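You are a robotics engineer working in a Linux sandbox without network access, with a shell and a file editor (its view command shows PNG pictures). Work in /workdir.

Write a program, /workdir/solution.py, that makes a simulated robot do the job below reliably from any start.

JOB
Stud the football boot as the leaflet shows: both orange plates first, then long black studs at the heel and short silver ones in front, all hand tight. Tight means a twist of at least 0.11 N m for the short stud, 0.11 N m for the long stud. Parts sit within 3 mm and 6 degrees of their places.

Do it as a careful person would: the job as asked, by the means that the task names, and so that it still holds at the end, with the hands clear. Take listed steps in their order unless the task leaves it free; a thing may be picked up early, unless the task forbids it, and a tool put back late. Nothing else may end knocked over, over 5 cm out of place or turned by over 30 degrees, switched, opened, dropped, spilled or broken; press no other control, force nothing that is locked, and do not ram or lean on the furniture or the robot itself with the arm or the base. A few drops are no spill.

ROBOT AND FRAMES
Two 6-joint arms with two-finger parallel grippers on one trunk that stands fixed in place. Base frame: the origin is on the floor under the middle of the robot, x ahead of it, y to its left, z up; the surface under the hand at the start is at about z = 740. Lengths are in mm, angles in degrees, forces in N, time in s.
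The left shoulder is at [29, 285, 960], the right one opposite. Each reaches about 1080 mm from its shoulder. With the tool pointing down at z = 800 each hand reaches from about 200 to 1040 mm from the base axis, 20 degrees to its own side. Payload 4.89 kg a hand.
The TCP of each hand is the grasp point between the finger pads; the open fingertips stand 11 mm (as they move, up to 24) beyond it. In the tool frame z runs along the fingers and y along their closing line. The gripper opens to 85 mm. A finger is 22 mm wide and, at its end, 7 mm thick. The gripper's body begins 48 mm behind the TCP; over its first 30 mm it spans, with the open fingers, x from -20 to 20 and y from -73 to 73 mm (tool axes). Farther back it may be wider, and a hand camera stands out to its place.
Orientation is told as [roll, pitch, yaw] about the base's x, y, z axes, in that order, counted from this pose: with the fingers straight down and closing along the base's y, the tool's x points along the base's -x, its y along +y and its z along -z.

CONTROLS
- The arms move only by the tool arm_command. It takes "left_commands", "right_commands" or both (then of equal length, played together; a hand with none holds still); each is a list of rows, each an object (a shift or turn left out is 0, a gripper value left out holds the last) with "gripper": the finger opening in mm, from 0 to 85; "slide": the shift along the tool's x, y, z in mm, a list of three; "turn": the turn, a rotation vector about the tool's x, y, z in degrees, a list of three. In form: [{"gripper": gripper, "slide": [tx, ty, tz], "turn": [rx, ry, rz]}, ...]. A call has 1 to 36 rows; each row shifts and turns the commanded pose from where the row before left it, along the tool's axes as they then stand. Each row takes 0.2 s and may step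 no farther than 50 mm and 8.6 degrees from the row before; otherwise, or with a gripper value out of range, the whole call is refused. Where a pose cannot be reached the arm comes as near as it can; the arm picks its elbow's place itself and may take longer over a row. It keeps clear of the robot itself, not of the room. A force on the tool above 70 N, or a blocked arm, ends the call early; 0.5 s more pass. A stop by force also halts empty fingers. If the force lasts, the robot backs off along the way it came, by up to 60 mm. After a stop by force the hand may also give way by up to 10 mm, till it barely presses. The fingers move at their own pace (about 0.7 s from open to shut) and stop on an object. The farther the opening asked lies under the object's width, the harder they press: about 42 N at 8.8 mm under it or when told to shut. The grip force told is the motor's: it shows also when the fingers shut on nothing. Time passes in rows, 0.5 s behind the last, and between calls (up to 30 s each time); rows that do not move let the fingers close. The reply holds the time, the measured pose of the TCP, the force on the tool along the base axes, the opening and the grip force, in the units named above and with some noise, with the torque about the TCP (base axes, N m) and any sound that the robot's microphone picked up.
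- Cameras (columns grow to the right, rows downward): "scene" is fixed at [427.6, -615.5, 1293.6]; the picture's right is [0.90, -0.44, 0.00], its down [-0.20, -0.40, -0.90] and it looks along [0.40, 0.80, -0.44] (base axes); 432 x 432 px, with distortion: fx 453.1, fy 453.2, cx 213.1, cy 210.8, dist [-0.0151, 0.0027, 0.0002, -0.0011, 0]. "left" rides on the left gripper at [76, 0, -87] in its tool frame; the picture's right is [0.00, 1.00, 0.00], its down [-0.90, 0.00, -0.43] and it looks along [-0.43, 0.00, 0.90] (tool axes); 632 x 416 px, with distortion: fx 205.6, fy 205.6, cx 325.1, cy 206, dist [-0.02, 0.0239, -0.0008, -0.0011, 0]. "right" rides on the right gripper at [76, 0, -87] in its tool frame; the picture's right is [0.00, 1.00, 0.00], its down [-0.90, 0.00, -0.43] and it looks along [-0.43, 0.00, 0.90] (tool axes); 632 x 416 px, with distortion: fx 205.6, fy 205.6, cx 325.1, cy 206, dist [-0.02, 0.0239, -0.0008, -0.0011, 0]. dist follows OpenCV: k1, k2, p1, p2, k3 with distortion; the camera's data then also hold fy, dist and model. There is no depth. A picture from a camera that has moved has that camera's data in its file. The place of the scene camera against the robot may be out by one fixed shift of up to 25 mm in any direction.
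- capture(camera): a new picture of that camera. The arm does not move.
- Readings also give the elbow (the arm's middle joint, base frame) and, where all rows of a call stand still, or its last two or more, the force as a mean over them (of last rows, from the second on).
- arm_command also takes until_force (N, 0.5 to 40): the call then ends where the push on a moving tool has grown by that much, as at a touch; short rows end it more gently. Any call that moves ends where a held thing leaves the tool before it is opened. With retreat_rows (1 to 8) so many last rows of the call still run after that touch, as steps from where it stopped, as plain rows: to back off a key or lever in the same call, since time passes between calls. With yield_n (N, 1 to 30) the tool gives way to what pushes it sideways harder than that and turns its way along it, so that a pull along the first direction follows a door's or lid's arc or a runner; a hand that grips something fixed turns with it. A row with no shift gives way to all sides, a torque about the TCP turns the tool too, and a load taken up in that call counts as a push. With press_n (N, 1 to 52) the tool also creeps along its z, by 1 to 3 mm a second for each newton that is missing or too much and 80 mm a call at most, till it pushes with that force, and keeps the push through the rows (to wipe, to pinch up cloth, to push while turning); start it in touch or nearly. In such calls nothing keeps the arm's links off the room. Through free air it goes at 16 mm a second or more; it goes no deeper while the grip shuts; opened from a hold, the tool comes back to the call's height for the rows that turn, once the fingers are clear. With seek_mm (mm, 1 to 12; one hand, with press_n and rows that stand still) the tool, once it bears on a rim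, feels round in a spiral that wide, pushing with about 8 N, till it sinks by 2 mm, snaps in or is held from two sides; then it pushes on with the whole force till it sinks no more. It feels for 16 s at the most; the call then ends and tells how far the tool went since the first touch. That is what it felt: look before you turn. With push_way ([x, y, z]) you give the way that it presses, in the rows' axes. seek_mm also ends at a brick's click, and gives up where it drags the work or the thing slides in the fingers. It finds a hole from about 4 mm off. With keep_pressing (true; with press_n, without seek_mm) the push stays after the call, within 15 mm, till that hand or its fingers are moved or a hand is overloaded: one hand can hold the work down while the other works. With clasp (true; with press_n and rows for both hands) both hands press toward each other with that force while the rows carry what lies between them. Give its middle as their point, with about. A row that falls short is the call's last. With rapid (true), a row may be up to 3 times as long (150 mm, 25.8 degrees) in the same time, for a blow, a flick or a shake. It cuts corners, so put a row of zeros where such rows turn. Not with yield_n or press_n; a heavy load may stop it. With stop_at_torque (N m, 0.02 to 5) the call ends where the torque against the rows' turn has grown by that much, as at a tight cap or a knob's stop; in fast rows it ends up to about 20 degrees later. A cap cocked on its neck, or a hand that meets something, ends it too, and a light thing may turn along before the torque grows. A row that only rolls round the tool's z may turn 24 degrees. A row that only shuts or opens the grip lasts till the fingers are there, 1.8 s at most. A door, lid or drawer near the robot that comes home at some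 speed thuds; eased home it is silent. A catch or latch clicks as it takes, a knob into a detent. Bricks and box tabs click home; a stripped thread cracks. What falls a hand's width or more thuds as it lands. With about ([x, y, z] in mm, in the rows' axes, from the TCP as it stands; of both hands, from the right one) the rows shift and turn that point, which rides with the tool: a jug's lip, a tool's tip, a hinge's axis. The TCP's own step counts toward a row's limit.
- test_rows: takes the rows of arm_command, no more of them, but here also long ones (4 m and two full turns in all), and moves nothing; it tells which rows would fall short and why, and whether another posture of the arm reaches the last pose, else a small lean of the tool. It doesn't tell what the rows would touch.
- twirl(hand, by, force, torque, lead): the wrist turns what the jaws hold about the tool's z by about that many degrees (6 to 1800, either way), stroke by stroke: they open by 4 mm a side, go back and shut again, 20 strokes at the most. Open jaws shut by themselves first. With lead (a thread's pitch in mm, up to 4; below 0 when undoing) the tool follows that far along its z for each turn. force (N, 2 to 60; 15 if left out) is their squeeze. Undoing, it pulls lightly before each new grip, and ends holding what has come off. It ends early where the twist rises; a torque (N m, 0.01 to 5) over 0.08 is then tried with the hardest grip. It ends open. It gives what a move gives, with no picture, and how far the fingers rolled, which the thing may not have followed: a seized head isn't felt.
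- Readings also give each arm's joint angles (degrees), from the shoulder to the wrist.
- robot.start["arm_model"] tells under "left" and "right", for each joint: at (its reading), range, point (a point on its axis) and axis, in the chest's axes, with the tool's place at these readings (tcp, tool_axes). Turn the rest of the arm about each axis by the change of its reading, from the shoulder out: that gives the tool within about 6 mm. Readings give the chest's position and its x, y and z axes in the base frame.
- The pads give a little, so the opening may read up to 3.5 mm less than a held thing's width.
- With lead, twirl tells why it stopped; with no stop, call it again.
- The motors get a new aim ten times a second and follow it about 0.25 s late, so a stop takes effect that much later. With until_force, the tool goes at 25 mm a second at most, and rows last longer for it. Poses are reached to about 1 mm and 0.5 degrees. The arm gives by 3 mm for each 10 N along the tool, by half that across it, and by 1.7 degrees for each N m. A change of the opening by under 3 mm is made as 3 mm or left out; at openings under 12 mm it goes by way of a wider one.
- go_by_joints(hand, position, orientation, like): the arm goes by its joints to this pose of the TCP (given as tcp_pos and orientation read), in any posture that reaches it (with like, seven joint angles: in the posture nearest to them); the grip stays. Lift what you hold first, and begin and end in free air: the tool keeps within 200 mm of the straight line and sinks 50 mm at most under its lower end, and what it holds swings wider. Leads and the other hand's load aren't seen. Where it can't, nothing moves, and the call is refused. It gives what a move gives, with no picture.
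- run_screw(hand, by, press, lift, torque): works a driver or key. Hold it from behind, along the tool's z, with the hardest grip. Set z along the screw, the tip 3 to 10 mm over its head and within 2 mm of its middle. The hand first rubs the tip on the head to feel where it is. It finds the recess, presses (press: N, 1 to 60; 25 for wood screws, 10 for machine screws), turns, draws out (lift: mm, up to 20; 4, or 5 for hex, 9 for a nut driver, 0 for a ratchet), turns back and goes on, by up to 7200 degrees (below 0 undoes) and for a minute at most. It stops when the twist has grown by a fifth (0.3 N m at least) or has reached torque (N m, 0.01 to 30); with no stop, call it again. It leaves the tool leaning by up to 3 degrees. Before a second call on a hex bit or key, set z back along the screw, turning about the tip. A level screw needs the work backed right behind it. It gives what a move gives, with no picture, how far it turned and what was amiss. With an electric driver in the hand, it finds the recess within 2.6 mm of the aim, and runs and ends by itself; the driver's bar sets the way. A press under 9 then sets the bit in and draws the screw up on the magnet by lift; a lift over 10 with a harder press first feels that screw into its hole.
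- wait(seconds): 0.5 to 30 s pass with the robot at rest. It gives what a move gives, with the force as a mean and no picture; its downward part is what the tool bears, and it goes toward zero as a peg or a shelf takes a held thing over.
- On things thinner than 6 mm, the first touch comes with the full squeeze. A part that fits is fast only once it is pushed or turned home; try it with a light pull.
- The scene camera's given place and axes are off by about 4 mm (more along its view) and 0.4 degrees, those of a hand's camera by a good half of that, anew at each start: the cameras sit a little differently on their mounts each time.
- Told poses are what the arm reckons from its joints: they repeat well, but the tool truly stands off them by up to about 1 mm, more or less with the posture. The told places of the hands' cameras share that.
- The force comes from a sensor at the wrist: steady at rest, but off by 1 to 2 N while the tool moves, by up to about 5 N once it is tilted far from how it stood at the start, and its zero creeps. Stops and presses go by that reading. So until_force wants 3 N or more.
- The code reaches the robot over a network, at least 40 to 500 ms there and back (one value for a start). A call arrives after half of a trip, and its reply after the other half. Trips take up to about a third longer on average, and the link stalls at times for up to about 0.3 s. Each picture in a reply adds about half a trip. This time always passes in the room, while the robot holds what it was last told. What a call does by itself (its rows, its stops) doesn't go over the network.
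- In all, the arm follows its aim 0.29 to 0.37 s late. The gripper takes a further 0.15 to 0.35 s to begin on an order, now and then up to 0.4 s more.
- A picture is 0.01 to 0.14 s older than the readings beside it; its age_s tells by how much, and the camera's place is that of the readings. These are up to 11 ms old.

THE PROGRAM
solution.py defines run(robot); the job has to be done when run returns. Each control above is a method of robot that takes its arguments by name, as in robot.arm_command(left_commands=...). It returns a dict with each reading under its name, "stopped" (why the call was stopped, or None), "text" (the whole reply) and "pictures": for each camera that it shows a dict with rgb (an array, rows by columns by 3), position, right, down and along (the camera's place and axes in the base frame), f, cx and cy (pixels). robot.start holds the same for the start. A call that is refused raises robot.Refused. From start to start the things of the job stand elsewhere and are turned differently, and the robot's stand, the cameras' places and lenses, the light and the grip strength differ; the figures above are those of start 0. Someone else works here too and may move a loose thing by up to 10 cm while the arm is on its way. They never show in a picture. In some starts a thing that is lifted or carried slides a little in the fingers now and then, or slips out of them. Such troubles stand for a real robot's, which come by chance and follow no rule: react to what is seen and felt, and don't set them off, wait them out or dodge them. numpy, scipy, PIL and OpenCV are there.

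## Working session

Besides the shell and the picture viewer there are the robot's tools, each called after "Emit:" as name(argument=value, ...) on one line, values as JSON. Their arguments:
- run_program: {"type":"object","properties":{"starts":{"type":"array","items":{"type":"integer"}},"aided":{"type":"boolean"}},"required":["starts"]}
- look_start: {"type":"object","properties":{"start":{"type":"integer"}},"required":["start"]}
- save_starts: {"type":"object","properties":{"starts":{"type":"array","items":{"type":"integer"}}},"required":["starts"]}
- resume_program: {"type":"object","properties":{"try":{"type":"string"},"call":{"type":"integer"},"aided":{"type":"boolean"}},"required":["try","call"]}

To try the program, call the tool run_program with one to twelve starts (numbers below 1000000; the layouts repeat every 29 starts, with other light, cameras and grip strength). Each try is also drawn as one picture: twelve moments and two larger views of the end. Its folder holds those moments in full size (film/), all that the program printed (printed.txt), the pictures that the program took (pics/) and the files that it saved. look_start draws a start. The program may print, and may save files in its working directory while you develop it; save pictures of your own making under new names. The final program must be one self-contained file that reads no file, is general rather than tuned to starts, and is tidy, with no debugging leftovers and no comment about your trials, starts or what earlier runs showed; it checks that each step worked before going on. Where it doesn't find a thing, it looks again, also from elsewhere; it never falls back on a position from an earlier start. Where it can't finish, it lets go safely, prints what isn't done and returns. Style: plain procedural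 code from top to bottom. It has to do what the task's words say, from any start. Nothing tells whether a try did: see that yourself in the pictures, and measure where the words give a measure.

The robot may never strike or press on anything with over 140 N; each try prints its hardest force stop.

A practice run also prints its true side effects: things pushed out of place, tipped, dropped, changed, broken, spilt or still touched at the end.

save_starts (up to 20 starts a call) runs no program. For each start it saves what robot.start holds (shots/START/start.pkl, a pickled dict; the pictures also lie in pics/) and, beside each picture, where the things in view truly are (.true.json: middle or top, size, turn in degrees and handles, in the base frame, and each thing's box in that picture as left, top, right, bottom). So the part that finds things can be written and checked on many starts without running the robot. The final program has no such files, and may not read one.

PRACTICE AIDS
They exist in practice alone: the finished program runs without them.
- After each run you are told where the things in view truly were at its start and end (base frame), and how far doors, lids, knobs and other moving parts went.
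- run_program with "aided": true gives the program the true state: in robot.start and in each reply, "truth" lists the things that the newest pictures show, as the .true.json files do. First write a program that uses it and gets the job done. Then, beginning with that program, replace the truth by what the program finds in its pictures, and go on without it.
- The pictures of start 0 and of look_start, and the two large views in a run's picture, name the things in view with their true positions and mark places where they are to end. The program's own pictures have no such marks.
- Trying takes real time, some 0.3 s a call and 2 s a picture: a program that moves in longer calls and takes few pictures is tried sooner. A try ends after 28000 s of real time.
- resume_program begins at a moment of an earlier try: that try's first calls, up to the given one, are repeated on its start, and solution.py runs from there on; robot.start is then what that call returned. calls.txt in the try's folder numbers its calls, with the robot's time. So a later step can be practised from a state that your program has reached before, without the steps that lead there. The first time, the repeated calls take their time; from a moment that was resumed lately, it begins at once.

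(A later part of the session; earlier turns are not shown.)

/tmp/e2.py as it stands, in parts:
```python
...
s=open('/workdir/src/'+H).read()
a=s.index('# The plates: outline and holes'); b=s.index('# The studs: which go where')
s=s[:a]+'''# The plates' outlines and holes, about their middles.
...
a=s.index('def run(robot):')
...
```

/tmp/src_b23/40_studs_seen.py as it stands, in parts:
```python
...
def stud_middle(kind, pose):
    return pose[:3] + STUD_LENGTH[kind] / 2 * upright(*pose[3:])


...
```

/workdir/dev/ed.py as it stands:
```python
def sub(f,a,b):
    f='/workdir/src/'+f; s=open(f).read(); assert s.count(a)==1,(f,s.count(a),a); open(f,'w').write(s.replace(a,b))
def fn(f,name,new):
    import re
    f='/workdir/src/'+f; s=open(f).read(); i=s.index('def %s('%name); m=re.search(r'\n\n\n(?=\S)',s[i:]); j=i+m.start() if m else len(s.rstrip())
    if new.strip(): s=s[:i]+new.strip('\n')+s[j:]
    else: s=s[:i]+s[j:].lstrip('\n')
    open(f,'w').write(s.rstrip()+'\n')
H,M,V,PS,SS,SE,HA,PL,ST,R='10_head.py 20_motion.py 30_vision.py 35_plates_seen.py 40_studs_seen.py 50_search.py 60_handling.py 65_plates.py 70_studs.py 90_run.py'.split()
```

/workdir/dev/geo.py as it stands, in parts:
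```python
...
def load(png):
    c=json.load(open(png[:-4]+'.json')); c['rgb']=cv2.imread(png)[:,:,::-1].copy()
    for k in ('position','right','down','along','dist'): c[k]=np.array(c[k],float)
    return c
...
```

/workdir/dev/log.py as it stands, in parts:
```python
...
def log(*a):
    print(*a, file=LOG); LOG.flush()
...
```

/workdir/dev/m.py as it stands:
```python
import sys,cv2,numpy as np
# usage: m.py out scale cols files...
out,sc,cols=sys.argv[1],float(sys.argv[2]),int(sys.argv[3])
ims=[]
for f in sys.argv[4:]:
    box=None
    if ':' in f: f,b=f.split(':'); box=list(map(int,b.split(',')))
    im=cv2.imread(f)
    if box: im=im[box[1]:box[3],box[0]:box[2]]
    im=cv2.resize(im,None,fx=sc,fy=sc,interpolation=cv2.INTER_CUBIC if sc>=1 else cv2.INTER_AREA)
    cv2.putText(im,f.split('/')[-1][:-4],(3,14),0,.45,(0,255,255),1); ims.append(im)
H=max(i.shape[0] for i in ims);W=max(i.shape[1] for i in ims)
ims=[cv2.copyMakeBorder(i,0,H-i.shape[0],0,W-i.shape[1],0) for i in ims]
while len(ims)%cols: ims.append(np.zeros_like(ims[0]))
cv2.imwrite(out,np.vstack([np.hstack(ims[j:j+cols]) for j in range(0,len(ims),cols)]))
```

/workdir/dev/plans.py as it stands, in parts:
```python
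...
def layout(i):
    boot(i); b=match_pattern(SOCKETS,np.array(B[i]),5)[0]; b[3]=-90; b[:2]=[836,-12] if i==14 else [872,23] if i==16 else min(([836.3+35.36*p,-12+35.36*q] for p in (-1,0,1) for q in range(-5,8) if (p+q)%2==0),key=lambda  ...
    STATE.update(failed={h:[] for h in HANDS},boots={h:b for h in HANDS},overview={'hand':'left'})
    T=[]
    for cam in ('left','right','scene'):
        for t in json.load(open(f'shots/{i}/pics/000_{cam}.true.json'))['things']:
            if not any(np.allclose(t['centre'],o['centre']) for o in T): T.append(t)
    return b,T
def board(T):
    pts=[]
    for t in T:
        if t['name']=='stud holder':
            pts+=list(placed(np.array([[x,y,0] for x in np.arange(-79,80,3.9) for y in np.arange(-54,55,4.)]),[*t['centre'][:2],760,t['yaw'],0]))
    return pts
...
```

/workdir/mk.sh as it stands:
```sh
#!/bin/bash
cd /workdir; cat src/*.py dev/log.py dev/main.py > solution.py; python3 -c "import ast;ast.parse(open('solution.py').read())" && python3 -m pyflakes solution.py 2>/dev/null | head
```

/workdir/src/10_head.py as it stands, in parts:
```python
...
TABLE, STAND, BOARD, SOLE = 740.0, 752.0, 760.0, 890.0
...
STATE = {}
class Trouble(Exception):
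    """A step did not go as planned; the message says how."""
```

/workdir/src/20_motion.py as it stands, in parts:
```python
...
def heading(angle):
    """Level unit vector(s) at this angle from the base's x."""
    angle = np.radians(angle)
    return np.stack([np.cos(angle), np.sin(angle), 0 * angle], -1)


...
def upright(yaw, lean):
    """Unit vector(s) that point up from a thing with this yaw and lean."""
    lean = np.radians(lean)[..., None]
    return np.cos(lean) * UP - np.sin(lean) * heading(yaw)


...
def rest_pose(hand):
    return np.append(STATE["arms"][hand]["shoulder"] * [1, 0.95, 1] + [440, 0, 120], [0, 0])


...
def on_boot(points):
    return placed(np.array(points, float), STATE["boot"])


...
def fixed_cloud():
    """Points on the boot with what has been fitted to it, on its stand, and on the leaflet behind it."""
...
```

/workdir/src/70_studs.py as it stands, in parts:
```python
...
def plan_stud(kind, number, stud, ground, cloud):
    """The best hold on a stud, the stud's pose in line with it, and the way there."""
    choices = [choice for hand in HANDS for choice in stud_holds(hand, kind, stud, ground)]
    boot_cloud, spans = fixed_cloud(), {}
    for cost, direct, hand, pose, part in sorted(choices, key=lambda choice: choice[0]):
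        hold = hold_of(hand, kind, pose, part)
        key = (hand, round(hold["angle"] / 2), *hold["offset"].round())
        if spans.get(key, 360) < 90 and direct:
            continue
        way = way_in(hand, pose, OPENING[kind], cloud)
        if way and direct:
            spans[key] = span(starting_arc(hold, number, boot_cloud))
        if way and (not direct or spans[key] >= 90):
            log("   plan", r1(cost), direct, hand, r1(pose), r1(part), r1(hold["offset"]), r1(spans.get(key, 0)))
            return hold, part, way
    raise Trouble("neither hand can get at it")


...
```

View /workdir/v/a.png

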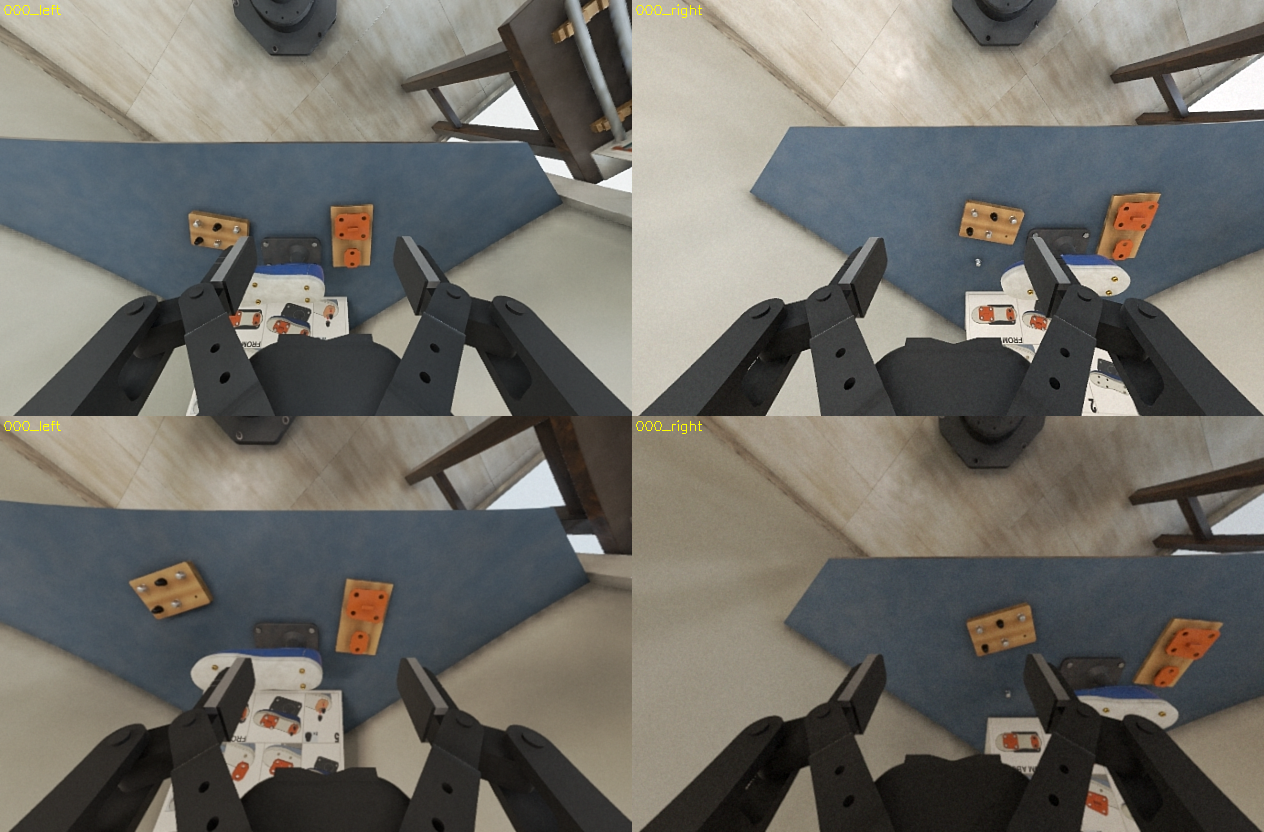

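```bash
cd /workdir; cp -r src /tmp/src_b24; nproc; python3 - <<'E'
exec(open('dev/ed.py').read())
sub(M,'''STATE["arms"][hand]["shoulder"] * [1, 0.95, 1] + [440, 0, 120]''','''STATE["arms"][hand]["shoulder"] * [1, 1.3, 1] + [360, 0, 190]''')
E
./mk.sh; cat dev/t3.py | head -50
cat > dev/cover.py <<'E'
exec(open('/workdir/dev/plans.py').read().split("if __name__")[0])
L=int(sys.argv[1])
b,T=layout(L); STATE['done']=['forefoot','heel',2]; STATE['overview']={'hand':'right'}
cloud=np.vstack([fixed_cloud(),*board(T)])
def cell(a):
    x,y=a; out=0
    on=(-172<x<3 and abs(y)<52)
    if np.hypot(x+105,y)<36: return 'O'
    ground=STAND if on else TABLE
    p=on_boot([[x,y,ground+10]])[0]
    if not on and np.linalg.norm((cloud-p)[cloud[:,2]<765,:2],axis=1).min()<8: return '#'
    for yaw in (10,70,130):
        stud=np.append(p,[yaw+180*((x+y)//20%2),98]); stud[:3]-=5*upright(*stud[3:])*[1,1,0]
        try: plan_stud('short',3,stud,ground,cloud); out+=1
        except Trouble: pass
    return '.' if out==3 else str(out)
xs=range(-225,140,20); ys=range(145,-140,-20)
if __name__=='__main__':
    r=Pool(int(__import__('os').cpu_count())).map(cell,[(x,y) for y in ys for x in xs],1)
    print('     '+''.join('%5d'%x for x in xs))
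    for i,y in enumerate(ys): print('%5d'%y+''.join('%5s'%c for c in r[i*len(xs):][:len(xs)]))
E
time OMP_NUM_THREADS=1 timeout 570 python3 dev/cover.py 0
```

```text
2
exec(open('/workdir/dev/t2.py').read())
import re,ast
def stud_sets(run):
    out=[];cur=None
    for l in open(run+'/log.txt'):
        if l.startswith("{'name'"): cur=(ast.literal_eval(l[:l.rindex('}')+1]),[]); out.append(cur)
        m=re.match(r'#(\d+) capture',l)
        if m and cur: cur[1].append(loadv(run+'/v_%03d.pkl'%int(m[1])))
    return [o for o in out if o[1]]
def crop(v,P,h=30,s=3):
    u=project(v,np.array(P,float)).round().astype(int); im=np.pad(v['rgb'].clip(0,255).astype(np.uint8),((h,h),(h,h),(0,0)))
    return cv2.resize(im[u[1]:u[1]+2*h,u[0]:u[0]+2*h],None,fx=s,fy=s,interpolation=cv2.INTER_CUBIC),u-h
def sheet(rows,f):
    W=max(len(r) for r in rows); z=np.zeros_like(rows[0][0])
    geo.save(f,np.vstack([np.hstack(r+[z]*(W-len(r))) for r in rows]))
def draw(v,kind,pose,P,h=30,s=3,gam=0.7):
    im,c=crop(v,P,h,s); im=(255*(im/255)**gam).astype(np.uint8)
    ax=upright(np.array([pose[3]]),np.array([pose[4]])); mid=pose[:3]+STUD_LENGTH[kind]/2*ax[0]
    pts,_,w=stud_edges(kind,ax,unit(v['position']-mid))
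    for p in (project(v,mid+pts[0])[w[0]>0.05]-c+.5)*s-.5:
        x,y=p.round().astype(int)
        if 0<=x<im.shape[1] and 0<=y<im.shape[0]: im[y,x]=(0,255,0)
    return im
      -225 -205 -185 -165 -145 -125 -105  -85  -65  -45  -25   -5   15   35   55   75   95  115  135
  145    .    .    .    .    .    .    .    .    2    0    0    1    1    2    2    2    .    .    .
  125    .    .    .    .    .    .    .    2    2    1    0    1    1    .    .    .    .    .    .
  105    .    .    .    .    .    2    1    0    0    0    0    2    2    .    .    .    .    .    .
   85    .    .    .    .    2    1    0    0    0    0    0    2    2    2    .    .    .    .    .
   65    .    .    .    .    1    0    0    0    0    0    0    0    0    2    2    .    .    .    .
   45    .    .    .    2    1    0    0    0    0    0    0    0    0    0    2    2    .    .    .
   25    .    .    2    2    0    O    O    O    0    0    0    0    0    0    1    2    .    .    .
    5    .    .    2    2    0    O    O    O    0    0    0    0    0    0    0    0    1    .    .
  -15    .    .    .    .    1    O    O    O    0    1    0    0    0    #    #    #    #    #    1
  -35    .    .    .    .    2    2    O    2    .    .    .    .    0    #    #    #    #    #    #
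  -55    .    .    .    #    #    #    #    #    #    #    #    #    0    #    #    #    #    #    #
  -75    .    .    .    .    .    .    .    .    .    .    .    .    #    #    #    #    #    #    #
  -95    .    .    .    .    .    .    .    .    .    .    .    .    #    #    #    #    #    #    #
 -115    .    .    .    .    .    .    .    .    .    .    .    .    #    #    #    #    #    #    #
 -135    .    .    .    .    .    .    .    .    .    .    .    .    .    .    2    2    2    #    #
real	2m13.152s
user	4m22.315s
sys	0m0.162s
```

```bash
cd /workdir; ls -d runs/*_start* | tr '\n' ' ' | sed 's/runs\///g'; cat > dev/drops.py <<'E'
exec(open('/workdir/dev/t3.py').read())
import glob
pat=sys.argv[1] if len(sys.argv)>1 else 'runs/0[12]*_start*'
for run in sorted(glob.glob(pat)):
    try: L=open(run+'/log.txt').read().split('\n')
    except: continue
    out=[]; last=None; pend=None
    for l in L:
        m=re.match(r'#(\d+) t[\d.]+ \w n\d+ .*?\[([-\d., ]+)\]',l)
        if m: last=(int(m[1]),[float(x) for x in m[2].split(',')])
        if 'left the tool' in l and l.startswith('TROUBLE') and 'stud' in l: pend=last
        m=re.match(r'\s+stud (\w+) \[.*?\] \[([-\d., ]+)\]',l)
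        if m and pend:
            out.append((pend,[float(x) for x in m[2].split(',')])); pend=None
    if not out: continue
    b=pickle.load(open(sorted(glob.glob(run+'/v_*.pkl'))[-1],'rb'))['state']['boot']
    f=lambda p:[round((np.array(p[:3])-b[:3])@heading(b[3])),round((np.array(p[:3])-b[:3])@heading(b[3]+90)),round(p[2])]
    print(run[5:],' ; '.join('%s->%s%d'%(f(a[1]),f(s),s[4]) for a,s in out))
E
python3 dev/drops.py
```

```text
002_start1 004_start0 005_start0 006_start29 006_start30 006_start31 007_start0 008_start0 009_start11 010_start0 011_start0 012_start0 013_start31 013_start32 013_start33 013_start36 013_start40 013_start46 014_start38 014_start58 014_start60 014_start69 015_start58 015_start60 015_start69 016_start60 017_start58 018_start87 018_start88 018_start89 018_start90 018_start91 018_start92 018_start93 018_start94 018_start95 018_start96 018_start97 018_start98 019_start96 020_start91 021_start96 022_start96 023_start100 023_start101 023_start102 023_start103 023_start104 023_start105 023_start106 023_start107 023_start108 023_start109 023_start110 023_start99 024_start103 024_start104 024_start108 024_start87 024_start90 024_start99 014_start58 [57, -86, 965]->[75, -91, 764]0
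014_start60 [87, -60, 966]->[109, -80, 754]29 ; [-80, -178, 778]->[-70, -170, 751]98 ; [-64, -158, 781]->[-82, -169, 750]98 ; [-31, -173, 882]->[198, -106, 759]0
018_start89 [98, -56, 907]->[80, 22, 749]29
018_start91 [-75, -182, 850]->[-55, -171, 752]98 ; [-36, -162, 904]->[8, -138, 751]98 ; [-49, -177, 779]->[-55, -183, 743]29
023_start100 [298, 14, 964]->[241, -32, 760]0
023_start101 [32, -8, 965]->[53, -75, 750]98 ; [30, -24, 964]->[61, -45, 750]98 ; [-27, 22, 958]->[-102, -164, 750]98 ; [-68, -174, 821]->[-104, -130, 753]98
023_start104 [-28, 20, 958]->[136, 40, 749]98 ; [37, 13, 959]->[123, -99, 758]0
023_start105 [-29, 23, 958]->[277, -102, 762]0 ; [234, -89, 966]->[-29, 27, 895]0 ; [-89, -121, 965]->[-177, -97, 751]98 ; [-83, -170, 965]->[-85, -162, 745]27
023_start106 [-23, 21, 958]->[120, -69, 760]0
023_start110 [130, 77, 868]->[127, 77, 764]27
024_start108 [210, -98, 966]->[210, -99, 760]0 ; [-4, -50, 965]->[43, -70, 750]98
024_start87 [52, -98, 922]->[148, -109, 761]0 ; [30, -32, 965]->[16, -41, 750]149 ; [153, -64, 912]->[152, -62, 764]27
024_start90 [113, -84, 965]->[150, -121, 765]0 ; [-45, -194, 779]->[-51, -179, 749]98
```

```bash
cd /workdir; grep -n -m3 -B3 'neither' runs/024_start87/log.txt | cut -c1-250; python3 dev/m.py v/a.png 1 2 runs/024_start87/v_319.png runs/024_start87/v_322.png runs/024_start87/v_326.png runs/024_start87/v_329.png
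```

```text
395-#328 t709.3 r n8  [741.6, 22.2, 880.2] [0.2, -30.1, -41.4] F [-0.2, -0.6, -0.6] T [0.03, -0.04, 0.03] g 50.0 0.1 
396-#329 capture right
397-   stud short [796.6, -26.1, 750.0] [795.6, -27.0, 749.8, 141.0, 149.0] [(149, 38.9), (98, 37.3), (114, 36.4), (27, 32.3), (180, 30.0), (0, 28.3), (98, 30.6), (114, 29.5), (27, 28.7), (149, 28.5), (0, 25.2), (180, 20.7)] 2
398:TROUBLE The short stud for socket 5 neither hand can get at it
--
410-#340 t735.2 r n8  [739.4, 21.0, 879.0] [0.0, -30.1, -41.4] F [-0.4, -0.1, -0.5] T [-0.03, -0.06, 0.01] g 50.0 0.0 
411-#341 capture right
412-   stud short [796.2, -29.1, 750.0] [796.1, -27.0, 749.4, 135.0, 149.0] [(149, 37.7), (98, 34.5), (114, 33.1), (27, 32.1), (180, 29.7), (0, 25.6), (114, 31.0), (98, 29.8), (27, 28.1), (149, 27.6), (0, 23.4), (180, 22.2)] 2
413:TROUBLE The short stud for socket 5 neither hand can get at it
--
436-#361 t792.2 r n7  [760.5, -38.8, 894.5] [-0.2, -15.1, 18.7] F [0.5, 0.6, 0.2] T [-0.09, 0.09, -0.03] g 50.0 0.1 
437-#362 capture right
438-   stud short [796.6, -26.2, 750.0] [790.9, -28.0, 757.0, 138.0, 149.0] [(149, 40.4), (114, 38.9), (27, 36.6), (98, 36.2), (180, 31.7), (0, 31.1), (114, 39.8), (149, 38.1), (27, 35.8), (98, 30.2), (180, 28.9), (0, 27.3)] 1
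439:TROUBLE The short stud for socket 5 neither hand can get at it
```

View /workdir/v/a.png

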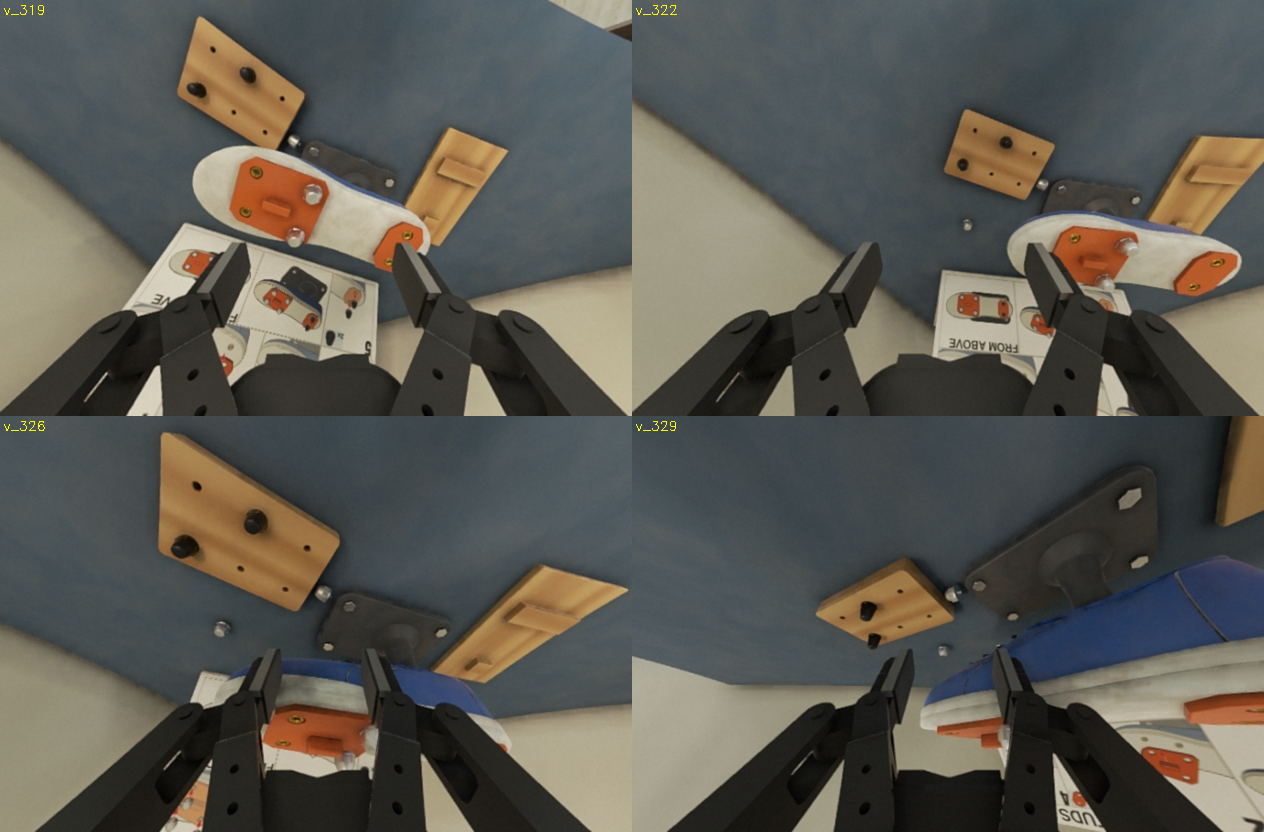

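```bash
cd /workdir; python3 - <<'E'
exec(open('dev/ed.py').read())
sub(ST,'''            return hold, part, way
    raise Trouble("neither hand can get at it")''','''            return hold, part, way
    STATE["no_stud"].append(stud_middle(kind, stud))
    raise Trouble("neither hand can get at it")''')
E
./mk.sh
```

```text
(no output)
```

Emit:
run_program(starts=[111,112,113,114,115,108,116,117,118,119,120,121], aided=true)

```text
start 111: the program ran to its end; ended at 1365 s after 628 calls; force stops 0; side effects: none; picture: runs/025_start111/film.png
truly, at the start (base frame, mm): forefoot plate middle [813.0, 174.0, 768.0], turned -66.0 degrees; heel plate middle [907.0, 216.0, 762.0], turned -66.0 degrees; short stud middle [817.0, -282.0, 765.0], turned -111.0 degrees; short stud middle [781.0, -375.0, 765.0], turned -111.0 degrees; short stud middle [867.0, -301.0, 765.0], turned -111.0 degrees; short stud middle [849.0, -348.0, 765.0], turned -111.0 degrees; long stud middle [799.0, -328.0, 768.0], turned -111.0 degrees; long stud middle [831.0, -394.0, 768.0], turned -111.0 degrees
truly, at the end (base frame, mm): forefoot plate middle [836.0, -83.0, 898.0], turned -90.0 degrees; heel plate middle [839.0, 62.0, 892.0], turned -90.0 degrees; short stud middle [810.0, -53.0, 900.0], turned -149.0 degrees; short stud middle [811.0, -111.0, 900.0], turned -141.0 degrees; short stud middle [864.0, -53.0, 900.0], turned -147.0 degrees; short stud middle [857.0, -111.0, 900.0], turned -148.0 degrees; long stud middle [859.0, 62.0, 903.0], turned -126.0 degrees; long stud middle [819.0, 62.0, 903.0], turned -121.0 degrees
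The short stud in socket 3 bears 0.22 N m.
The short stud in socket 4 bears 0.24 N m.
The short stud in socket 5 bears 0.22 N m.
The short stud for socket 6: stopped in row 17 (right hand): the held thing left the tool; the commanded pose is now the measured one.
The short stud in socket 6 bears 0.24 N m.
The long stud in socket 1 bears 0.21 N m.
The long stud in socket 2 bears 0.21 N m.
Both plates are on and all six studs are tight.

start 112: the program ran to its end; ended at 1216 s after 567 calls; force stops 0; side effects: none; picture: runs/025_start112/film.png
truly, at the start (base frame, mm): forefoot plate middle [799.0, 499.0, 768.0], turned -87.0 degrees; heel plate middle [901.0, 505.0, 762.0], turned -87.0 degrees; short stud middle [708.0, 17.0, 765.0], turned -68.0 degrees; short stud middle [745.0, -76.0, 765.0], turned -68.0 degrees; short stud middle [897.0, 107.0, 750.0], turned -22.0 degrees; short stud middle [777.0, -10.0, 765.0], turned -68.0 degrees; long stud middle [727.0, -30.0, 768.0], turned -68.0 degrees; long stud middle [795.0, -56.0, 768.0], turned -68.0 degrees
truly, at the end (base frame, mm): forefoot plate middle [836.0, 200.0, 898.0], turned -90.0 degrees; heel plate middle [839.0, 345.0, 892.0], turned -90.0 degrees; short stud middle [857.0, 171.0, 900.0], turned -176.0 degrees; short stud middle [811.0, 171.0, 900.0], turned -124.0 degrees; short stud middle [864.0, 229.0, 900.0], turned -163.0 degrees; short stud middle [810.0, 229.0, 900.0], turned -103.0 degrees; long stud middle [859.0, 344.0, 903.0], turned -120.0 degrees; long stud middle [819.0, 344.0, 903.0], turned -88.0 degrees
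The short stud in socket 3 bears 0.21 N m.
The short stud in socket 4 bears 0.22 N m.
The short stud in socket 5 bears 0.22 N m.
The short stud in socket 6 bears 0.20 N m.
The long stud in socket 1 bears 0.20 N m.
The long stud for socket 2: stopped in row 15 (left hand): the held thing left the tool; the commanded pose is now the measured one.
The long stud in socket 2 bears 0.17 N m.
Both plates are on and all six studs are tight.

start 113: the program ran to its end; ended at 1458 s after 599 calls; force stops 0; side effects: none; picture: runs/025_start113/film.png
truly, at the start (base frame, mm): forefoot plate middle [750.0, 287.0, 768.0], turned -54.0 degrees; heel plate middle [832.0, 348.0, 762.0], turned -54.0 degrees; short stud middle [682.0, -183.0, 765.0], turned -64.0 degrees; short stud middle [725.0, -273.0, 765.0], turned -64.0 degrees; short stud middle [748.0, -121.0, 750.0], turned -177.0 degrees; short stud middle [752.0, -204.0, 765.0], turned -64.0 degrees; long stud middle [704.0, -228.0, 768.0], turned -64.0 degrees; long stud middle [774.0, -249.0, 768.0], turned -64.0 degrees; plate rest middle [785.0, 314.0, 750.0], turned -54.0 degrees; stud holder middle [728.0, -216.0, 750.0], turned -64.0 degrees
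truly, at the end (base frame, mm): forefoot plate middle [836.0, -12.0, 898.0], turned -90.0 degrees; heel plate middle [838.0, 133.0, 892.0], turned -90.0 degrees; short stud middle [811.0, -41.0, 900.0], turned -106.0 degrees; short stud middle [857.0, -41.0, 900.0], turned -99.0 degrees; short stud middle [864.0, 17.0, 900.0], turned 96.0 degrees; short stud middle [810.0, 17.0, 900.0], turned -80.0 degrees; long stud middle [859.0, 132.0, 903.0], turned -88.0 degrees; long stud middle [819.0, 132.0, 903.0], turned -82.0 degrees
The short stud in socket 3 bears 0.23 N m.
The short stud in socket 4 bears 0.15 N m.
The short stud for socket 5: stopped in row 8 (right hand): the held thing left the tool; the commanded pose is now the measured one.
The short stud in socket 5 bears 0.22 N m.
The short stud in socket 6 bears 0.24 N m.
The long stud in socket 1 bears 0.20 N m.
The long stud in socket 2 bears 0.19 N m.
Both plates are on and all six studs are tight.

start 114: the program ran to its end; ended at 1176 s after 535 calls; force stops 0; side effects: none; picture: runs/025_start114/film.png
truly, at the start (base frame, mm): forefoot plate middle [688.0, 270.0, 768.0], turned -98.0 degrees; heel plate middle [790.0, 256.0, 762.0], turned -98.0 degrees; short stud middle [698.0, -199.0, 765.0], turned -79.0 degrees; short stud middle [716.0, -297.0, 765.0], turned -79.0 degrees; short stud middle [751.0, -189.0, 765.0], turned -79.0 degrees; short stud middle [760.0, -238.0, 765.0], turned -79.0 degrees; long stud middle [707.0, -248.0, 768.0], turned -79.0 degrees; long stud middle [769.0, -287.0, 768.0], turned -79.0 degrees
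truly, at the end (base frame, mm): forefoot plate middle [800.0, -48.0, 898.0], turned -90.0 degrees; heel plate middle [803.0, 97.0, 892.0], turned -90.0 degrees; short stud middle [775.0, -76.0, 900.0], turned -121.0 degrees; short stud middle [821.0, -76.0, 900.0], turned -83.0 degrees; short stud middle [774.0, -18.0, 900.0], turned -120.0 degrees; short stud middle [828.0, -18.0, 900.0], turned -117.0 degrees; long stud middle [823.0, 97.0, 903.0], turned -106.0 degrees; long stud middle [783.0, 97.0, 903.0], turned -102.0 degrees
The short stud in socket 3 bears 0.23 N m.
The short stud in socket 4 bears 0.23 N m.
The short stud in socket 5 bears 0.24 N m.
The short stud in socket 6 bears 0.21 N m.
The long stud in socket 1 bears 0.19 N m.
The long stud in socket 2 bears 0.19 N m.
Both plates are on and all six studs are tight.

start 115: the program ran to its end; ended at 1370 s after 601 calls; force stops 0; side effects: none; picture: runs/025_start115/film.png
truly, at the start (base frame, mm): forefoot plate middle [667.0, 265.0, 768.0], turned -103.0 degrees; heel plate middle [767.0, 243.0, 762.0], turned -103.0 degrees; short stud middle [752.0, -191.0, 765.0], turned -94.0 degrees; short stud middle [744.0, -290.0, 765.0], turned -94.0 degrees; short stud middle [843.0, -179.0, 750.0], turned -135.0 degrees; short stud middle [802.0, -245.0, 765.0], turned -94.0 degrees; long stud middle [748.0, -241.0, 768.0], turned -94.0 degrees; long stud middle [798.0, -295.0, 768.0], turned -94.0 degrees; plate rest middle [711.0, 256.0, 750.0], turned -103.0 degrees; stud holder middle [775.0, -243.0, 750.0], turned -94.0 degrees
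truly, at the end (base frame, mm): forefoot plate middle [836.0, -13.0, 898.0], turned -90.0 degrees; heel plate middle [839.0, 132.0, 892.0], turned -90.0 degrees; short stud middle [811.0, -41.0, 900.0], turned -135.0 degrees; short stud middle [810.0, 17.0, 900.0], turned -125.0 degrees; short stud middle [857.0, -41.0, 900.0], turned 133.0 degrees; short stud middle [864.0, 17.0, 900.0], turned -121.0 degrees; long stud middle [819.0, 132.0, 903.0], turned -119.0 degrees; long stud middle [859.0, 132.0, 903.0], turned -110.0 degrees
The short stud in socket 3 bears 0.23 N m.
The short stud in socket 4 bears 0.18 N m.
The short stud in socket 5 bears 0.20 N m.
The short stud in socket 6 bears 0.22 N m.
The long stud in socket 1 bears 0.20 N m.
The long stud in socket 2 bears 0.21 N m.
Both plates are on and all six studs are tight.

start 108: the program ran to its end; ended at 1181 s after 539 calls; force stops 0; side effects: none; picture: runs/025_start108/film.png
truly, at the start (base frame, mm): forefoot plate middle [729.0, 417.0, 768.0], turned -96.0 degrees; heel plate middle [831.0, 407.0, 762.0], turned -96.0 degrees; short stud middle [656.0, -1.0, 765.0], turned -72.0 degrees; short stud middle [687.0, -96.0, 765.0], turned -72.0 degrees; short stud middle [905.0, -3.0, 750.0], turned 153.0 degrees; short stud middle [723.0, -32.0, 765.0], turned -72.0 degrees; long stud middle [672.0, -49.0, 768.0], turned -72.0 degrees; long stud middle [738.0, -80.0, 768.0], turned -72.0 degrees; stud holder middle [697.0, -41.0, 750.0], turned -72.0 degrees
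truly, at the end (base frame, mm): forefoot plate middle [836.0, 129.0, 898.0], turned -90.0 degrees; heel plate middle [839.0, 274.0, 892.0], turned -90.0 degrees; short stud middle [811.0, 101.0, 900.0], turned -111.0 degrees; short stud middle [857.0, 101.0, 900.0], turned -107.0 degrees; short stud middle [864.0, 159.0, 900.0], turned 45.0 degrees; short stud middle [810.0, 159.0, 900.0], turned -108.0 degrees; long stud middle [859.0, 274.0, 903.0], turned -96.0 degrees; long stud middle [819.0, 274.0, 903.0], turned -126.0 degrees
The short stud in socket 3 bears 0.17 N m.
The short stud in socket 4 bears 0.20 N m.
The short stud in socket 5 bears 0.22 N m.
The short stud in socket 6 bears 0.20 N m.
The long stud in socket 1 bears 0.20 N m.
The long stud in socket 2 bears 0.20 N m.
Both plates are on and all six studs are tight.

start 116: the program ran to its end; ended at 1419 s after 617 calls; force stops 0; side effects: none; picture: runs/025_start116/film.png
truly, at the start (base frame, mm): forefoot plate middle [739.0, 244.0, 768.0], turned -87.0 degrees; heel plate middle [842.0, 251.0, 762.0], turned -87.0 degrees; short stud middle [746.0, -61.0, 765.0], turned -101.0 degrees; short stud middle [727.0, -159.0, 765.0], turned -101.0 degrees; short stud middle [897.0, -141.0, 750.0], turned 120.0 degrees; short stud middle [789.0, -120.0, 765.0], turned -101.0 degrees; long stud middle [736.0, -110.0, 768.0], turned -101.0 degrees; long stud middle [779.0, -169.0, 768.0], turned -101.0 degrees; stud holder middle [763.0, -115.0, 750.0], turned -101.0 degrees
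truly, at the end (base frame, mm): forefoot plate middle [837.0, -13.0, 898.0], turned -90.0 degrees; heel plate middle [838.0, 133.0, 892.0], turned -90.0 degrees; short stud middle [857.0, -41.0, 900.0], turned -92.0 degrees; short stud middle [864.0, 17.0, 900.0], turned -140.0 degrees; short stud middle [810.0, 17.0, 900.0], turned 28.0 degrees; short stud middle [811.0, -41.0, 900.0], turned 161.0 degrees; long stud middle [859.0, 132.0, 903.0], turned -133.0 degrees; long stud middle [819.0, 132.0, 903.0], turned -131.0 degrees
The short stud in socket 3 bears 0.21 N m.
The short stud in socket 4 bears 0.14 N m.
The short stud for socket 5: it is no longer where it was seen.
The short stud in socket 5 bears 0.22 N m.
The short stud in socket 6 bears 0.24 N m.
The long stud in socket 1 bears 0.18 N m.
The long stud in socket 2 bears 0.20 N m.
Both plates are on and all six studs are tight.

start 117: the program ran to its end; ended at 1217 s after 569 calls; force stops 0; side effects: none; picture: runs/025_start117/film.png
truly, at the start (base frame, mm): forefoot plate middle [812.0, 530.0, 768.0], turned -107.0 degrees; heel plate middle [911.0, 501.0, 762.0], turned -107.0 degrees; short stud middle [711.0, 75.0, 765.0], turned -72.0 degrees; short stud middle [741.0, -20.0, 765.0], turned -72.0 degrees; short stud middle [907.0, 110.0, 750.0], turned 22.0 degrees; short stud middle [778.0, 44.0, 765.0], turned -72.0 degrees; long stud middle [726.0, 27.0, 768.0], turned -72.0 degrees; long stud middle [793.0, -4.0, 768.0], turned -72.0 degrees; stud holder middle [752.0, 35.0, 750.0], turned -72.0 degrees
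truly, at the end (base frame, mm): forefoot plate middle [835.0, 200.0, 898.0], turned -90.0 degrees; heel plate middle [838.0, 344.0, 892.0], turned -90.0 degrees; short stud middle [811.0, 171.0, 900.0], turned -116.0 degrees; short stud middle [864.0, 229.0, 900.0], turned -106.0 degrees; short stud middle [857.0, 171.0, 900.0], turned -95.0 degrees; short stud middle [810.0, 229.0, 900.0], turned -110.0 degrees; long stud middle [819.0, 344.0, 903.0], turned -96.0 degrees; long stud middle [859.0, 344.0, 903.0], turned -96.0 degrees
The short stud in socket 3 bears 0.21 N m.
The short stud in socket 4 bears 0.18 N m.
The short stud in socket 5 bears 0.19 N m.
The short stud in socket 6 bears 0.24 N m.
The long stud in socket 1 bears 0.21 N m.
The long stud in socket 2 bears 0.21 N m.
Both plates are on and all six studs are tight.

start 118: the program ran to its end; ended at 1471 s after 647 calls; force stops 0; side effects: none; picture: runs/025_start118/film.png
truly, at the start (base frame, mm): forefoot plate middle [797.0, 382.0, 768.0], turned -67.0 degrees; heel plate middle [891.0, 423.0, 762.0], turned -67.0 degrees; short stud middle [737.0, -60.0, 765.0], turned -59.0 degrees; short stud middle [789.0, -146.0, 765.0], turned -59.0 degrees; short stud middle [841.0, 4.0, 749.0], turned 120.0 degrees; short stud middle [809.0, -75.0, 765.0], turned -59.0 degrees; long stud middle [763.0, -103.0, 768.0], turned -59.0 degrees; long stud middle [835.0, -118.0, 768.0], turned -59.0 degrees
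truly, at the end (base frame, mm): forefoot plate middle [872.0, 94.0, 898.0], turned -90.0 degrees; heel plate middle [874.0, 238.0, 892.0], turned -90.0 degrees; short stud middle [846.0, 65.0, 900.0], turned -100.0 degrees; short stud middle [899.0, 123.0, 900.0], turned -106.0 degrees; short stud middle [892.0, 65.0, 900.0], turned -14.0 degrees; short stud middle [845.0, 123.0, 900.0], turned -98.0 degrees; long stud middle [854.0, 238.0, 903.0], turned -83.0 degrees; long stud middle [894.0, 238.0, 903.0], turned -93.0 degrees
The short stud in socket 3 bears 0.20 N m.
The short stud in socket 4 bears 0.16 N m.
The short stud in socket 5 bears 0.22 N m.
The short stud in socket 6 bears 0.21 N m.
The long stud in socket 1 bears 0.20 N m.
The long stud in socket 2 bears 0.15 N m.
Both plates are on and all six studs are tight.

start 119: the program ran to its end; ended at 2312 s after 1021 calls; force stops 0; side effects: none; picture: runs/025_start119/film.png
truly, at the start (base frame, mm): forefoot plate middle [715.0, 213.0, 768.0], turned -64.0 degrees; heel plate middle [807.0, 259.0, 762.0], turned -64.0 degrees; short stud middle [772.0, -128.0, 765.0], turned -118.0 degrees; short stud middle [724.0, -217.0, 765.0], turned -118.0 degrees; short stud middle [819.0, -154.0, 765.0], turned -118.0 degrees; short stud middle [796.0, -198.0, 765.0], turned -118.0 degrees; long stud middle [748.0, -173.0, 768.0], turned -118.0 degrees; long stud middle [821.0, -268.0, 748.0], turned -164.0 degrees; stud holder middle [772.0, -185.0, 750.0], turned -118.0 degrees; plate rest middle [755.0, 233.0, 750.0], turned -64.0 degrees
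truly, at the end (base frame, mm): forefoot plate middle [871.0, -48.0, 898.0], turned -90.0 degrees; heel plate middle [873.0, 97.0, 892.0], turned -90.0 degrees; short stud middle [846.0, -76.0, 900.0], turned -166.0 degrees; short stud middle [892.0, -76.0, 900.0], turned -165.0 degrees; short stud middle [845.0, -18.0, 900.0], turned -155.0 degrees; short stud middle [899.0, -18.0, 900.0], turned -160.0 degrees; long stud middle [854.0, 97.0, 903.0], turned -149.0 degrees; long stud middle [687.0, -3.0, 748.0], turned 109.0 degrees; rail rest middle [377.0, 719.0, 749.0], turned -45.0 degrees
The short stud in socket 3 bears 0.23 N m.
The short stud in socket 4 bears 0.15 N m.
The short stud in socket 5 bears 0.23 N m.
The short stud in socket 6 bears 0.19 N m.
The long stud in socket 1 bears 0.20 N m.
Not done: the long stud in socket 2.

start 120: the program ran to its end; ended at 1393 s after 612 calls; force stops 0; side effects: none; picture: runs/025_start120/film.png
truly, at the start (base frame, mm): forefoot plate middle [828.0, 276.0, 768.0], turned -53.0 degrees; heel plate middle [909.0, 339.0, 762.0], turned -53.0 degrees; short stud middle [851.0, -180.0, 765.0], turned -114.0 degrees; short stud middle [810.0, -272.0, 765.0], turned -114.0 degrees; short stud middle [965.0, -229.0, 749.0], turned 69.0 degrees; short stud middle [880.0, -248.0, 765.0], turned -114.0 degrees; long stud middle [830.0, -226.0, 768.0], turned -114.0 degrees; long stud middle [859.0, -294.0, 768.0], turned -114.0 degrees
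truly, at the end (base frame, mm): forefoot plate middle [836.0, -12.0, 898.0], turned -90.0 degrees; heel plate middle [839.0, 132.0, 892.0], turned -90.0 degrees; short stud middle [810.0, 17.0, 900.0], turned -123.0 degrees; short stud middle [811.0, -41.0, 900.0], turned -148.0 degrees; short stud middle [857.0, -41.0, 900.0], turned 23.0 degrees; short stud middle [864.0, 17.0, 900.0], turned -143.0 degrees; long stud middle [859.0, 132.0, 903.0], turned -150.0 degrees; long stud middle [819.0, 132.0, 903.0], turned -132.0 degrees
The short stud in socket 3 bears 0.20 N m.
The short stud in socket 4 bears 0.15 N m.
The short stud in socket 5 bears 0.23 N m.
The short stud in socket 6 bears 0.21 N m.
The long stud in socket 1 bears 0.21 N m.
The long stud in socket 2 bears 0.20 N m.
Both plates are on and all six studs are tight.

start 121: the program ran to its end; ended at 1280 s after 576 calls; force stops 0; side effects: none; picture: runs/025_start121/film.png
truly, at the start (base frame, mm): forefoot plate middle [737.0, 297.0, 768.0], turned -67.0 degrees; heel plate middle [831.0, 338.0, 762.0], turned -67.0 degrees; short stud middle [722.0, -188.0, 765.0], turned -127.0 degrees; short stud middle [663.0, -268.0, 765.0], turned -127.0 degrees; short stud middle [896.0, -131.0, 750.0], turned -5.0 degrees; short stud middle [736.0, -260.0, 765.0], turned -127.0 degrees; long stud middle [692.0, -228.0, 768.0], turned -127.0 degrees; long stud middle [706.0, -300.0, 768.0], turned -127.0 degrees; plate rest middle [778.0, 315.0, 750.0], turned -67.0 degrees; stud holder middle [714.0, -244.0, 750.0], turned -127.0 degrees
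truly, at the end (base frame, mm): forefoot plate middle [837.0, -12.0, 898.0], turned -90.0 degrees; heel plate middle [838.0, 133.0, 892.0], turned -90.0 degrees; short stud middle [864.0, 17.0, 900.0], turned -158.0 degrees; short stud middle [857.0, -41.0, 900.0], turned -140.0 degrees; short stud middle [811.0, -41.0, 900.0], turned -124.0 degrees; short stud middle [810.0, 17.0, 900.0], turned -163.0 degrees; long stud middle [819.0, 132.0, 903.0], turned -148.0 degrees; long stud middle [859.0, 132.0, 903.0], turned -159.0 degrees
The short stud in socket 3 bears 0.22 N m.
The short stud in socket 4 bears 0.16 N m.
The short stud in socket 5 bears 0.22 N m.
The short stud in socket 6 bears 0.21 N m.
The long stud in socket 1 bears 0.22 N m.
The long stud in socket 2 bears 0.19 N m.
Both plates are on and all six studs are tight.
```

```bash
cd /workdir; grep -v '^#' runs/025_start119/log.txt | grep -v spots | tail -48 | cut -c1-210; grep -B8 'no longer where' runs/025_start116/log.txt | cut -c1-220
```

```text
   twists [0.02, 0.18, 0.21, 0.2, 0.18, 0.19, 0.23, 0.2] 0.0 0.01 proud -0.4 lean 0.0
   twist 0.197 1533.7
   stud long [684.6, -0.1, 750.0] [686.3, 7.3, 750.9, 33.0, 98.0] [(98, 34.3), (27, 22.3), (180, 21.1), (0, 20.9), (27, 15.1), (98, 12.7), (0, 11.2), (180, 6.5)] 2
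   plan 129.7 False right [677.7, 1.8, 768.3, 33.0, 24.0] [686.3, 7.3, 749.9, 33.0, 98.0] [-1.9, -0.0, 20.9] 0.0
   refit long [0.8, 0.3, 0.0, 0.0, 0.0] 35.1 False
   stud long [683.6, 2.6, 750.0] [686.5, 6.7, 749.3, 57.0, 98.0] [(98, 34.6), (27, 25.2), (0, 21.4), (180, 19.6), (98, 18.5), (27, 14.8), (0, 14.0), (180, 6.5)] 2
   plan 130.2 False right [680.7, -1.8, 768.3, 57.0, 24.0] [686.3, 6.9, 749.9, 57.0, 98.0] [-1.9, 0.0, 20.9] 0.0
   refit long [-1.0, 0.5, 0.0, 0.0, 0.0] 29.5 False
   stud long [680.4, 6.0, 750.0] [686.2, 7.7, 751.3, 45.0, 98.0] [(98, 34.5), (27, 25.1), (180, 21.2), (0, 20.5), (27, 16.7), (0, 16.6), (98, 15.3), (180, 11.2)] 2
   plan 130.0 False right [678.9, 1.0, 768.3, 45.0, 24.0] [686.2, 8.2, 749.9, 45.0, 98.0] [-1.9, 0.0, 20.9] 0.0
   refit long [0.7, 0.0, 0.0, 0.0, 0.0] 34.1 False
   stud long [688.2, -2.1, 750.0] [693.4, 0.7, 750.2, 57.0, 98.0] [(98, 33.0), (27, 27.8), (0, 23.1), (180, 19.9), (27, 16.3), (98, 16.0), (0, 13.9), (180, 10.2)] 2
   plan 130.2 False right [687.8, -7.9, 768.3, 57.0, 24.0] [693.4, 0.7, 749.9, 57.0, 98.0] [-1.9, 0.0, 20.9] 0.0
   refit long [0.3, 0.0, 0.0, 0.0, 0.0] 33.4 False
   stud long [685.2, 1.1, 750.0] [689.2, 4.9, 751.5, 57.0, 98.0] [(98, 34.2), (27, 26.3), (180, 21.2), (0, 21.1), (98, 15.3), (0, 15.0), (27, 14.1), (180, 11.2)] 2
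   plan 130.3 False right [684.3, -3.4, 768.3, 60.0, 24.0] [689.4, 5.5, 749.9, 60.0, 98.0] [-1.9, -0.0, 20.9] 0.0
   refit long [-0.6, 0.5, 0.0, 0.0, 0.0] 31.7 False
   stud long [683.5, 2.7, 750.0] [687.4, 4.8, 749.8, 54.0, 98.0] [(98, 35.7), (27, 26.0), (0, 24.9), (180, 22.0), (27, 16.9), (0, 15.3), (98, 15.0), (180, 10.3)] 2
   plan 130.2 False right [681.4, -3.7, 768.3, 54.0, 24.0] [687.5, 4.6, 749.9, 54.0, 98.0] [-1.9, -0.0, 20.9] 0.0
   refit long [1.0, -0.2, 0.0, 0.0, 0.0] 34.0 False
   stud long [682.0, 2.7, 750.0] [687.0, 5.6, 749.3, 60.0, 98.0] [(98, 36.1), (27, 26.0), (0, 22.6), (180, 21.4), (98, 16.0), (0, 14.4), (27, 14.4), (180, 10.6)] 2
   plan 130.2 False right [681.1, -3.3, 768.3, 54.0, 24.0] [687.1, 5.0, 749.9, 54.0, 98.0] [-1.9, -0.0, 20.9] 0.0
   refit long [0.2, 0.0, 0.0, 0.0, 0.0] 32.8 False
   stud long [680.3, 4.3, 750.0] [684.5, 6.2, 752.4, 54.0, 98.0] [(98, 33.8), (27, 24.6), (180, 21.3), (0, 20.8), (0, 16.6), (27, 15.0), (98, 13.2), (180, 11.0)] 2
   plan 130.2 False right [677.9, -0.8, 768.3, 54.0, 24.0] [684.0, 7.5, 749.9, 54.0, 98.0] [-1.9, -0.0, 20.9] 0.0
   refit long [0.5, 0.5, 0.0, 0.0, 0.0] 34.4 False
   stud long [682.0, 2.7, 750.0] [689.2, 6.7, 751.6, 57.0, 98.0] [(98, 33.6), (27, 25.0), (0, 21.6), (180, 18.0), (27, 15.9), (98, 15.5), (0, 14.0), (180, 9.9)] 2
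   plan 130.2 False right [683.3, -1.4, 768.3, 57.0, 24.0] [688.9, 7.2, 749.9, 57.0, 98.0] [-1.9, 0.0, 20.9] 0.0
   refit long [1.0, 0.5, 0.0, 0.0, 0.0] 35.7 False
   stud long [686.7, -0.5, 750.0] [691.3, 1.8, 751.7, 48.0, 98.0] [(98, 35.4), (27, 24.7), (180, 21.0), (0, 20.9), (27, 14.2), (0, 13.9), (98, 13.6), (180, 6.7)] 2
   plan 130.1 False right [684.0, -5.3, 768.3, 51.0, 24.0] [690.5, 2.6, 749.9, 51.0, 98.0] [-1.9, 0.0, 20.9] 0.0
   refit long [1.3, -0.4, 0.0, 0.0, 0.0] 35.3 False
   stud long [682.0, 2.6, 750.0] [687.2, 4.9, 751.3, 54.0, 98.0] [(98, 33.0), (27, 26.2), (0, 22.0), (180, 19.2), (27, 16.1), (98, 15.9), (0, 15.0), (180, 9.4)] 2
   plan 130.3 False right [682.2, -3.7, 768.3, 60.0, 24.0] [687.3, 5.2, 749.9, 60.0, 98.0] [-1.9, -0.0, 20.9] 0.0
   refit long [0.3, -0.5, 0.0, 0.0, 0.0] 31.1 False
   stud long [678.8, 4.3, 750.0] [685.5, 6.4, 750.6, 42.0, 98.0] [(98, 33.4), (27, 23.7), (180, 20.3), (0, 19.0), (27, 14.4), (0, 13.8), (98, 13.4), (180, 8.3)] 2
   plan 129.9 False right [677.7, -0.2, 768.3, 42.0, 24.0] [685.3, 6.7, 749.9, 42.0, 98.0] [-1.9, -0.0, 20.9] 0.0
   refit long [1.0, 0.1, 0.0, 0.0, 0.0] 34.2 False
   stud long [686.8, 1.1, 750.0] [692.0, 4.3, 750.3, 48.0, 98.0] [(98, 34.6), (27, 25.9), (0, 21.8), (180, 20.7), (27, 17.3), (98, 15.7), (0, 14.8), (180, 9.1)] 2
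   plan 130.0 False right [685.1, -3.4, 768.3, 48.0, 24.0] [692.0, 4.3, 749.9, 48.0, 98.0] [-1.9, 0.0, 20.9] 0.0
   refit long [-0.4, 0.6, 0.0, 0.0, 0.0] 32.3 False
   stud long [680.4, 5.8, 750.0] [685.5, 7.5, 751.7, 45.0, 98.0] [(98, 34.7), (27, 24.8), (0, 20.1), (180, 18.8), (27, 16.1), (98, 14.6), (0, 14.4), (180, 8.9)] 2
   plan 130.1 False right [679.6, -0.1, 768.3, 51.0, 24.0] [686.1, 7.9, 749.9, 51.0, 98.0] [-1.9, 0.0, 20.9] 0.0
   refit long [0.3, 0.8, 0.0, 0.0, 0.0] 33.5 False
   stud long [682.0, 4.3, 750.0] [687.8, 6.4, 751.1, 42.0, 98.0] [(98, 35.5), (27, 21.7), (0, 19.5), (180, 19.1), (0, 15.4), (27, 13.8), (98, 9.9), (180, 9.5)] 2
   plan 129.9 False right [679.9, 0.0, 768.3, 42.0, 24.0] [687.6, 6.9, 749.9, 42.0, 98.0] [-1.9, -0.0, 20.9] 0.0
   refit long [0.5, 0.0, 0.0, 0.0, 0.0] 34.4 False
END
   stud short [789.1, -119.5, 768.0] [789.3, -119.9, 760.0, 0.0, 0.0] [(149, 29.9), (180, 27.8), (114, 23.2), (0, 21.2), (98, 19.7), (27, 18.5), (0, 36.6), (149, 29.7), (27, 28.3), (180, 26.3), (114, 23.0), (98, 21.9)] 2
   plan 18.2 True right [788.8, -127.2, 787.2, 87.6, 8.0] [789.1, -120.1, 760.0, 87.6, 0.0] [-3.2, -0.0, 27.9] 328.0
#299 t682.8 r n33  [788.8, -131.4, 966.1] [-0.2, -8.0, 87.7] F [-0.2, 0.5, -0.1] T [-0.07, -0.03, -0.02] g 49.5 0.1 
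#300 t684.3 r n1  [788.8, -131.4, 966.0] [-0.2, -8.0, 87.7] F [-0.4, 0.5, -0.2] T [-0.07, -0.05, -0.03] g 31.5 0.0 
#301 t686.5 r n7  [788.9, -131.1, 858.8] [-0.1, -8.0, 87.7] F [-0.2, 0.5, -0.2] T [-0.07, -0.01, 0.0] g 31.5 0.1 
#302 t689.4 r n4 {'until_force': 12.0} [789.3, -131.0, 816.1] [-0.2, -8.0, 87.7] F [-0.4, 0.2, 0.1] T [-0.04, -0.04, 0.0] g 31.5 0.0 
#303 capture right
   refit short [0.1, 0.5, 0.0, 0.0, 0.0] 18.9 False
TROUBLE The short stud for socket 5 it is no longer where it was seen
```

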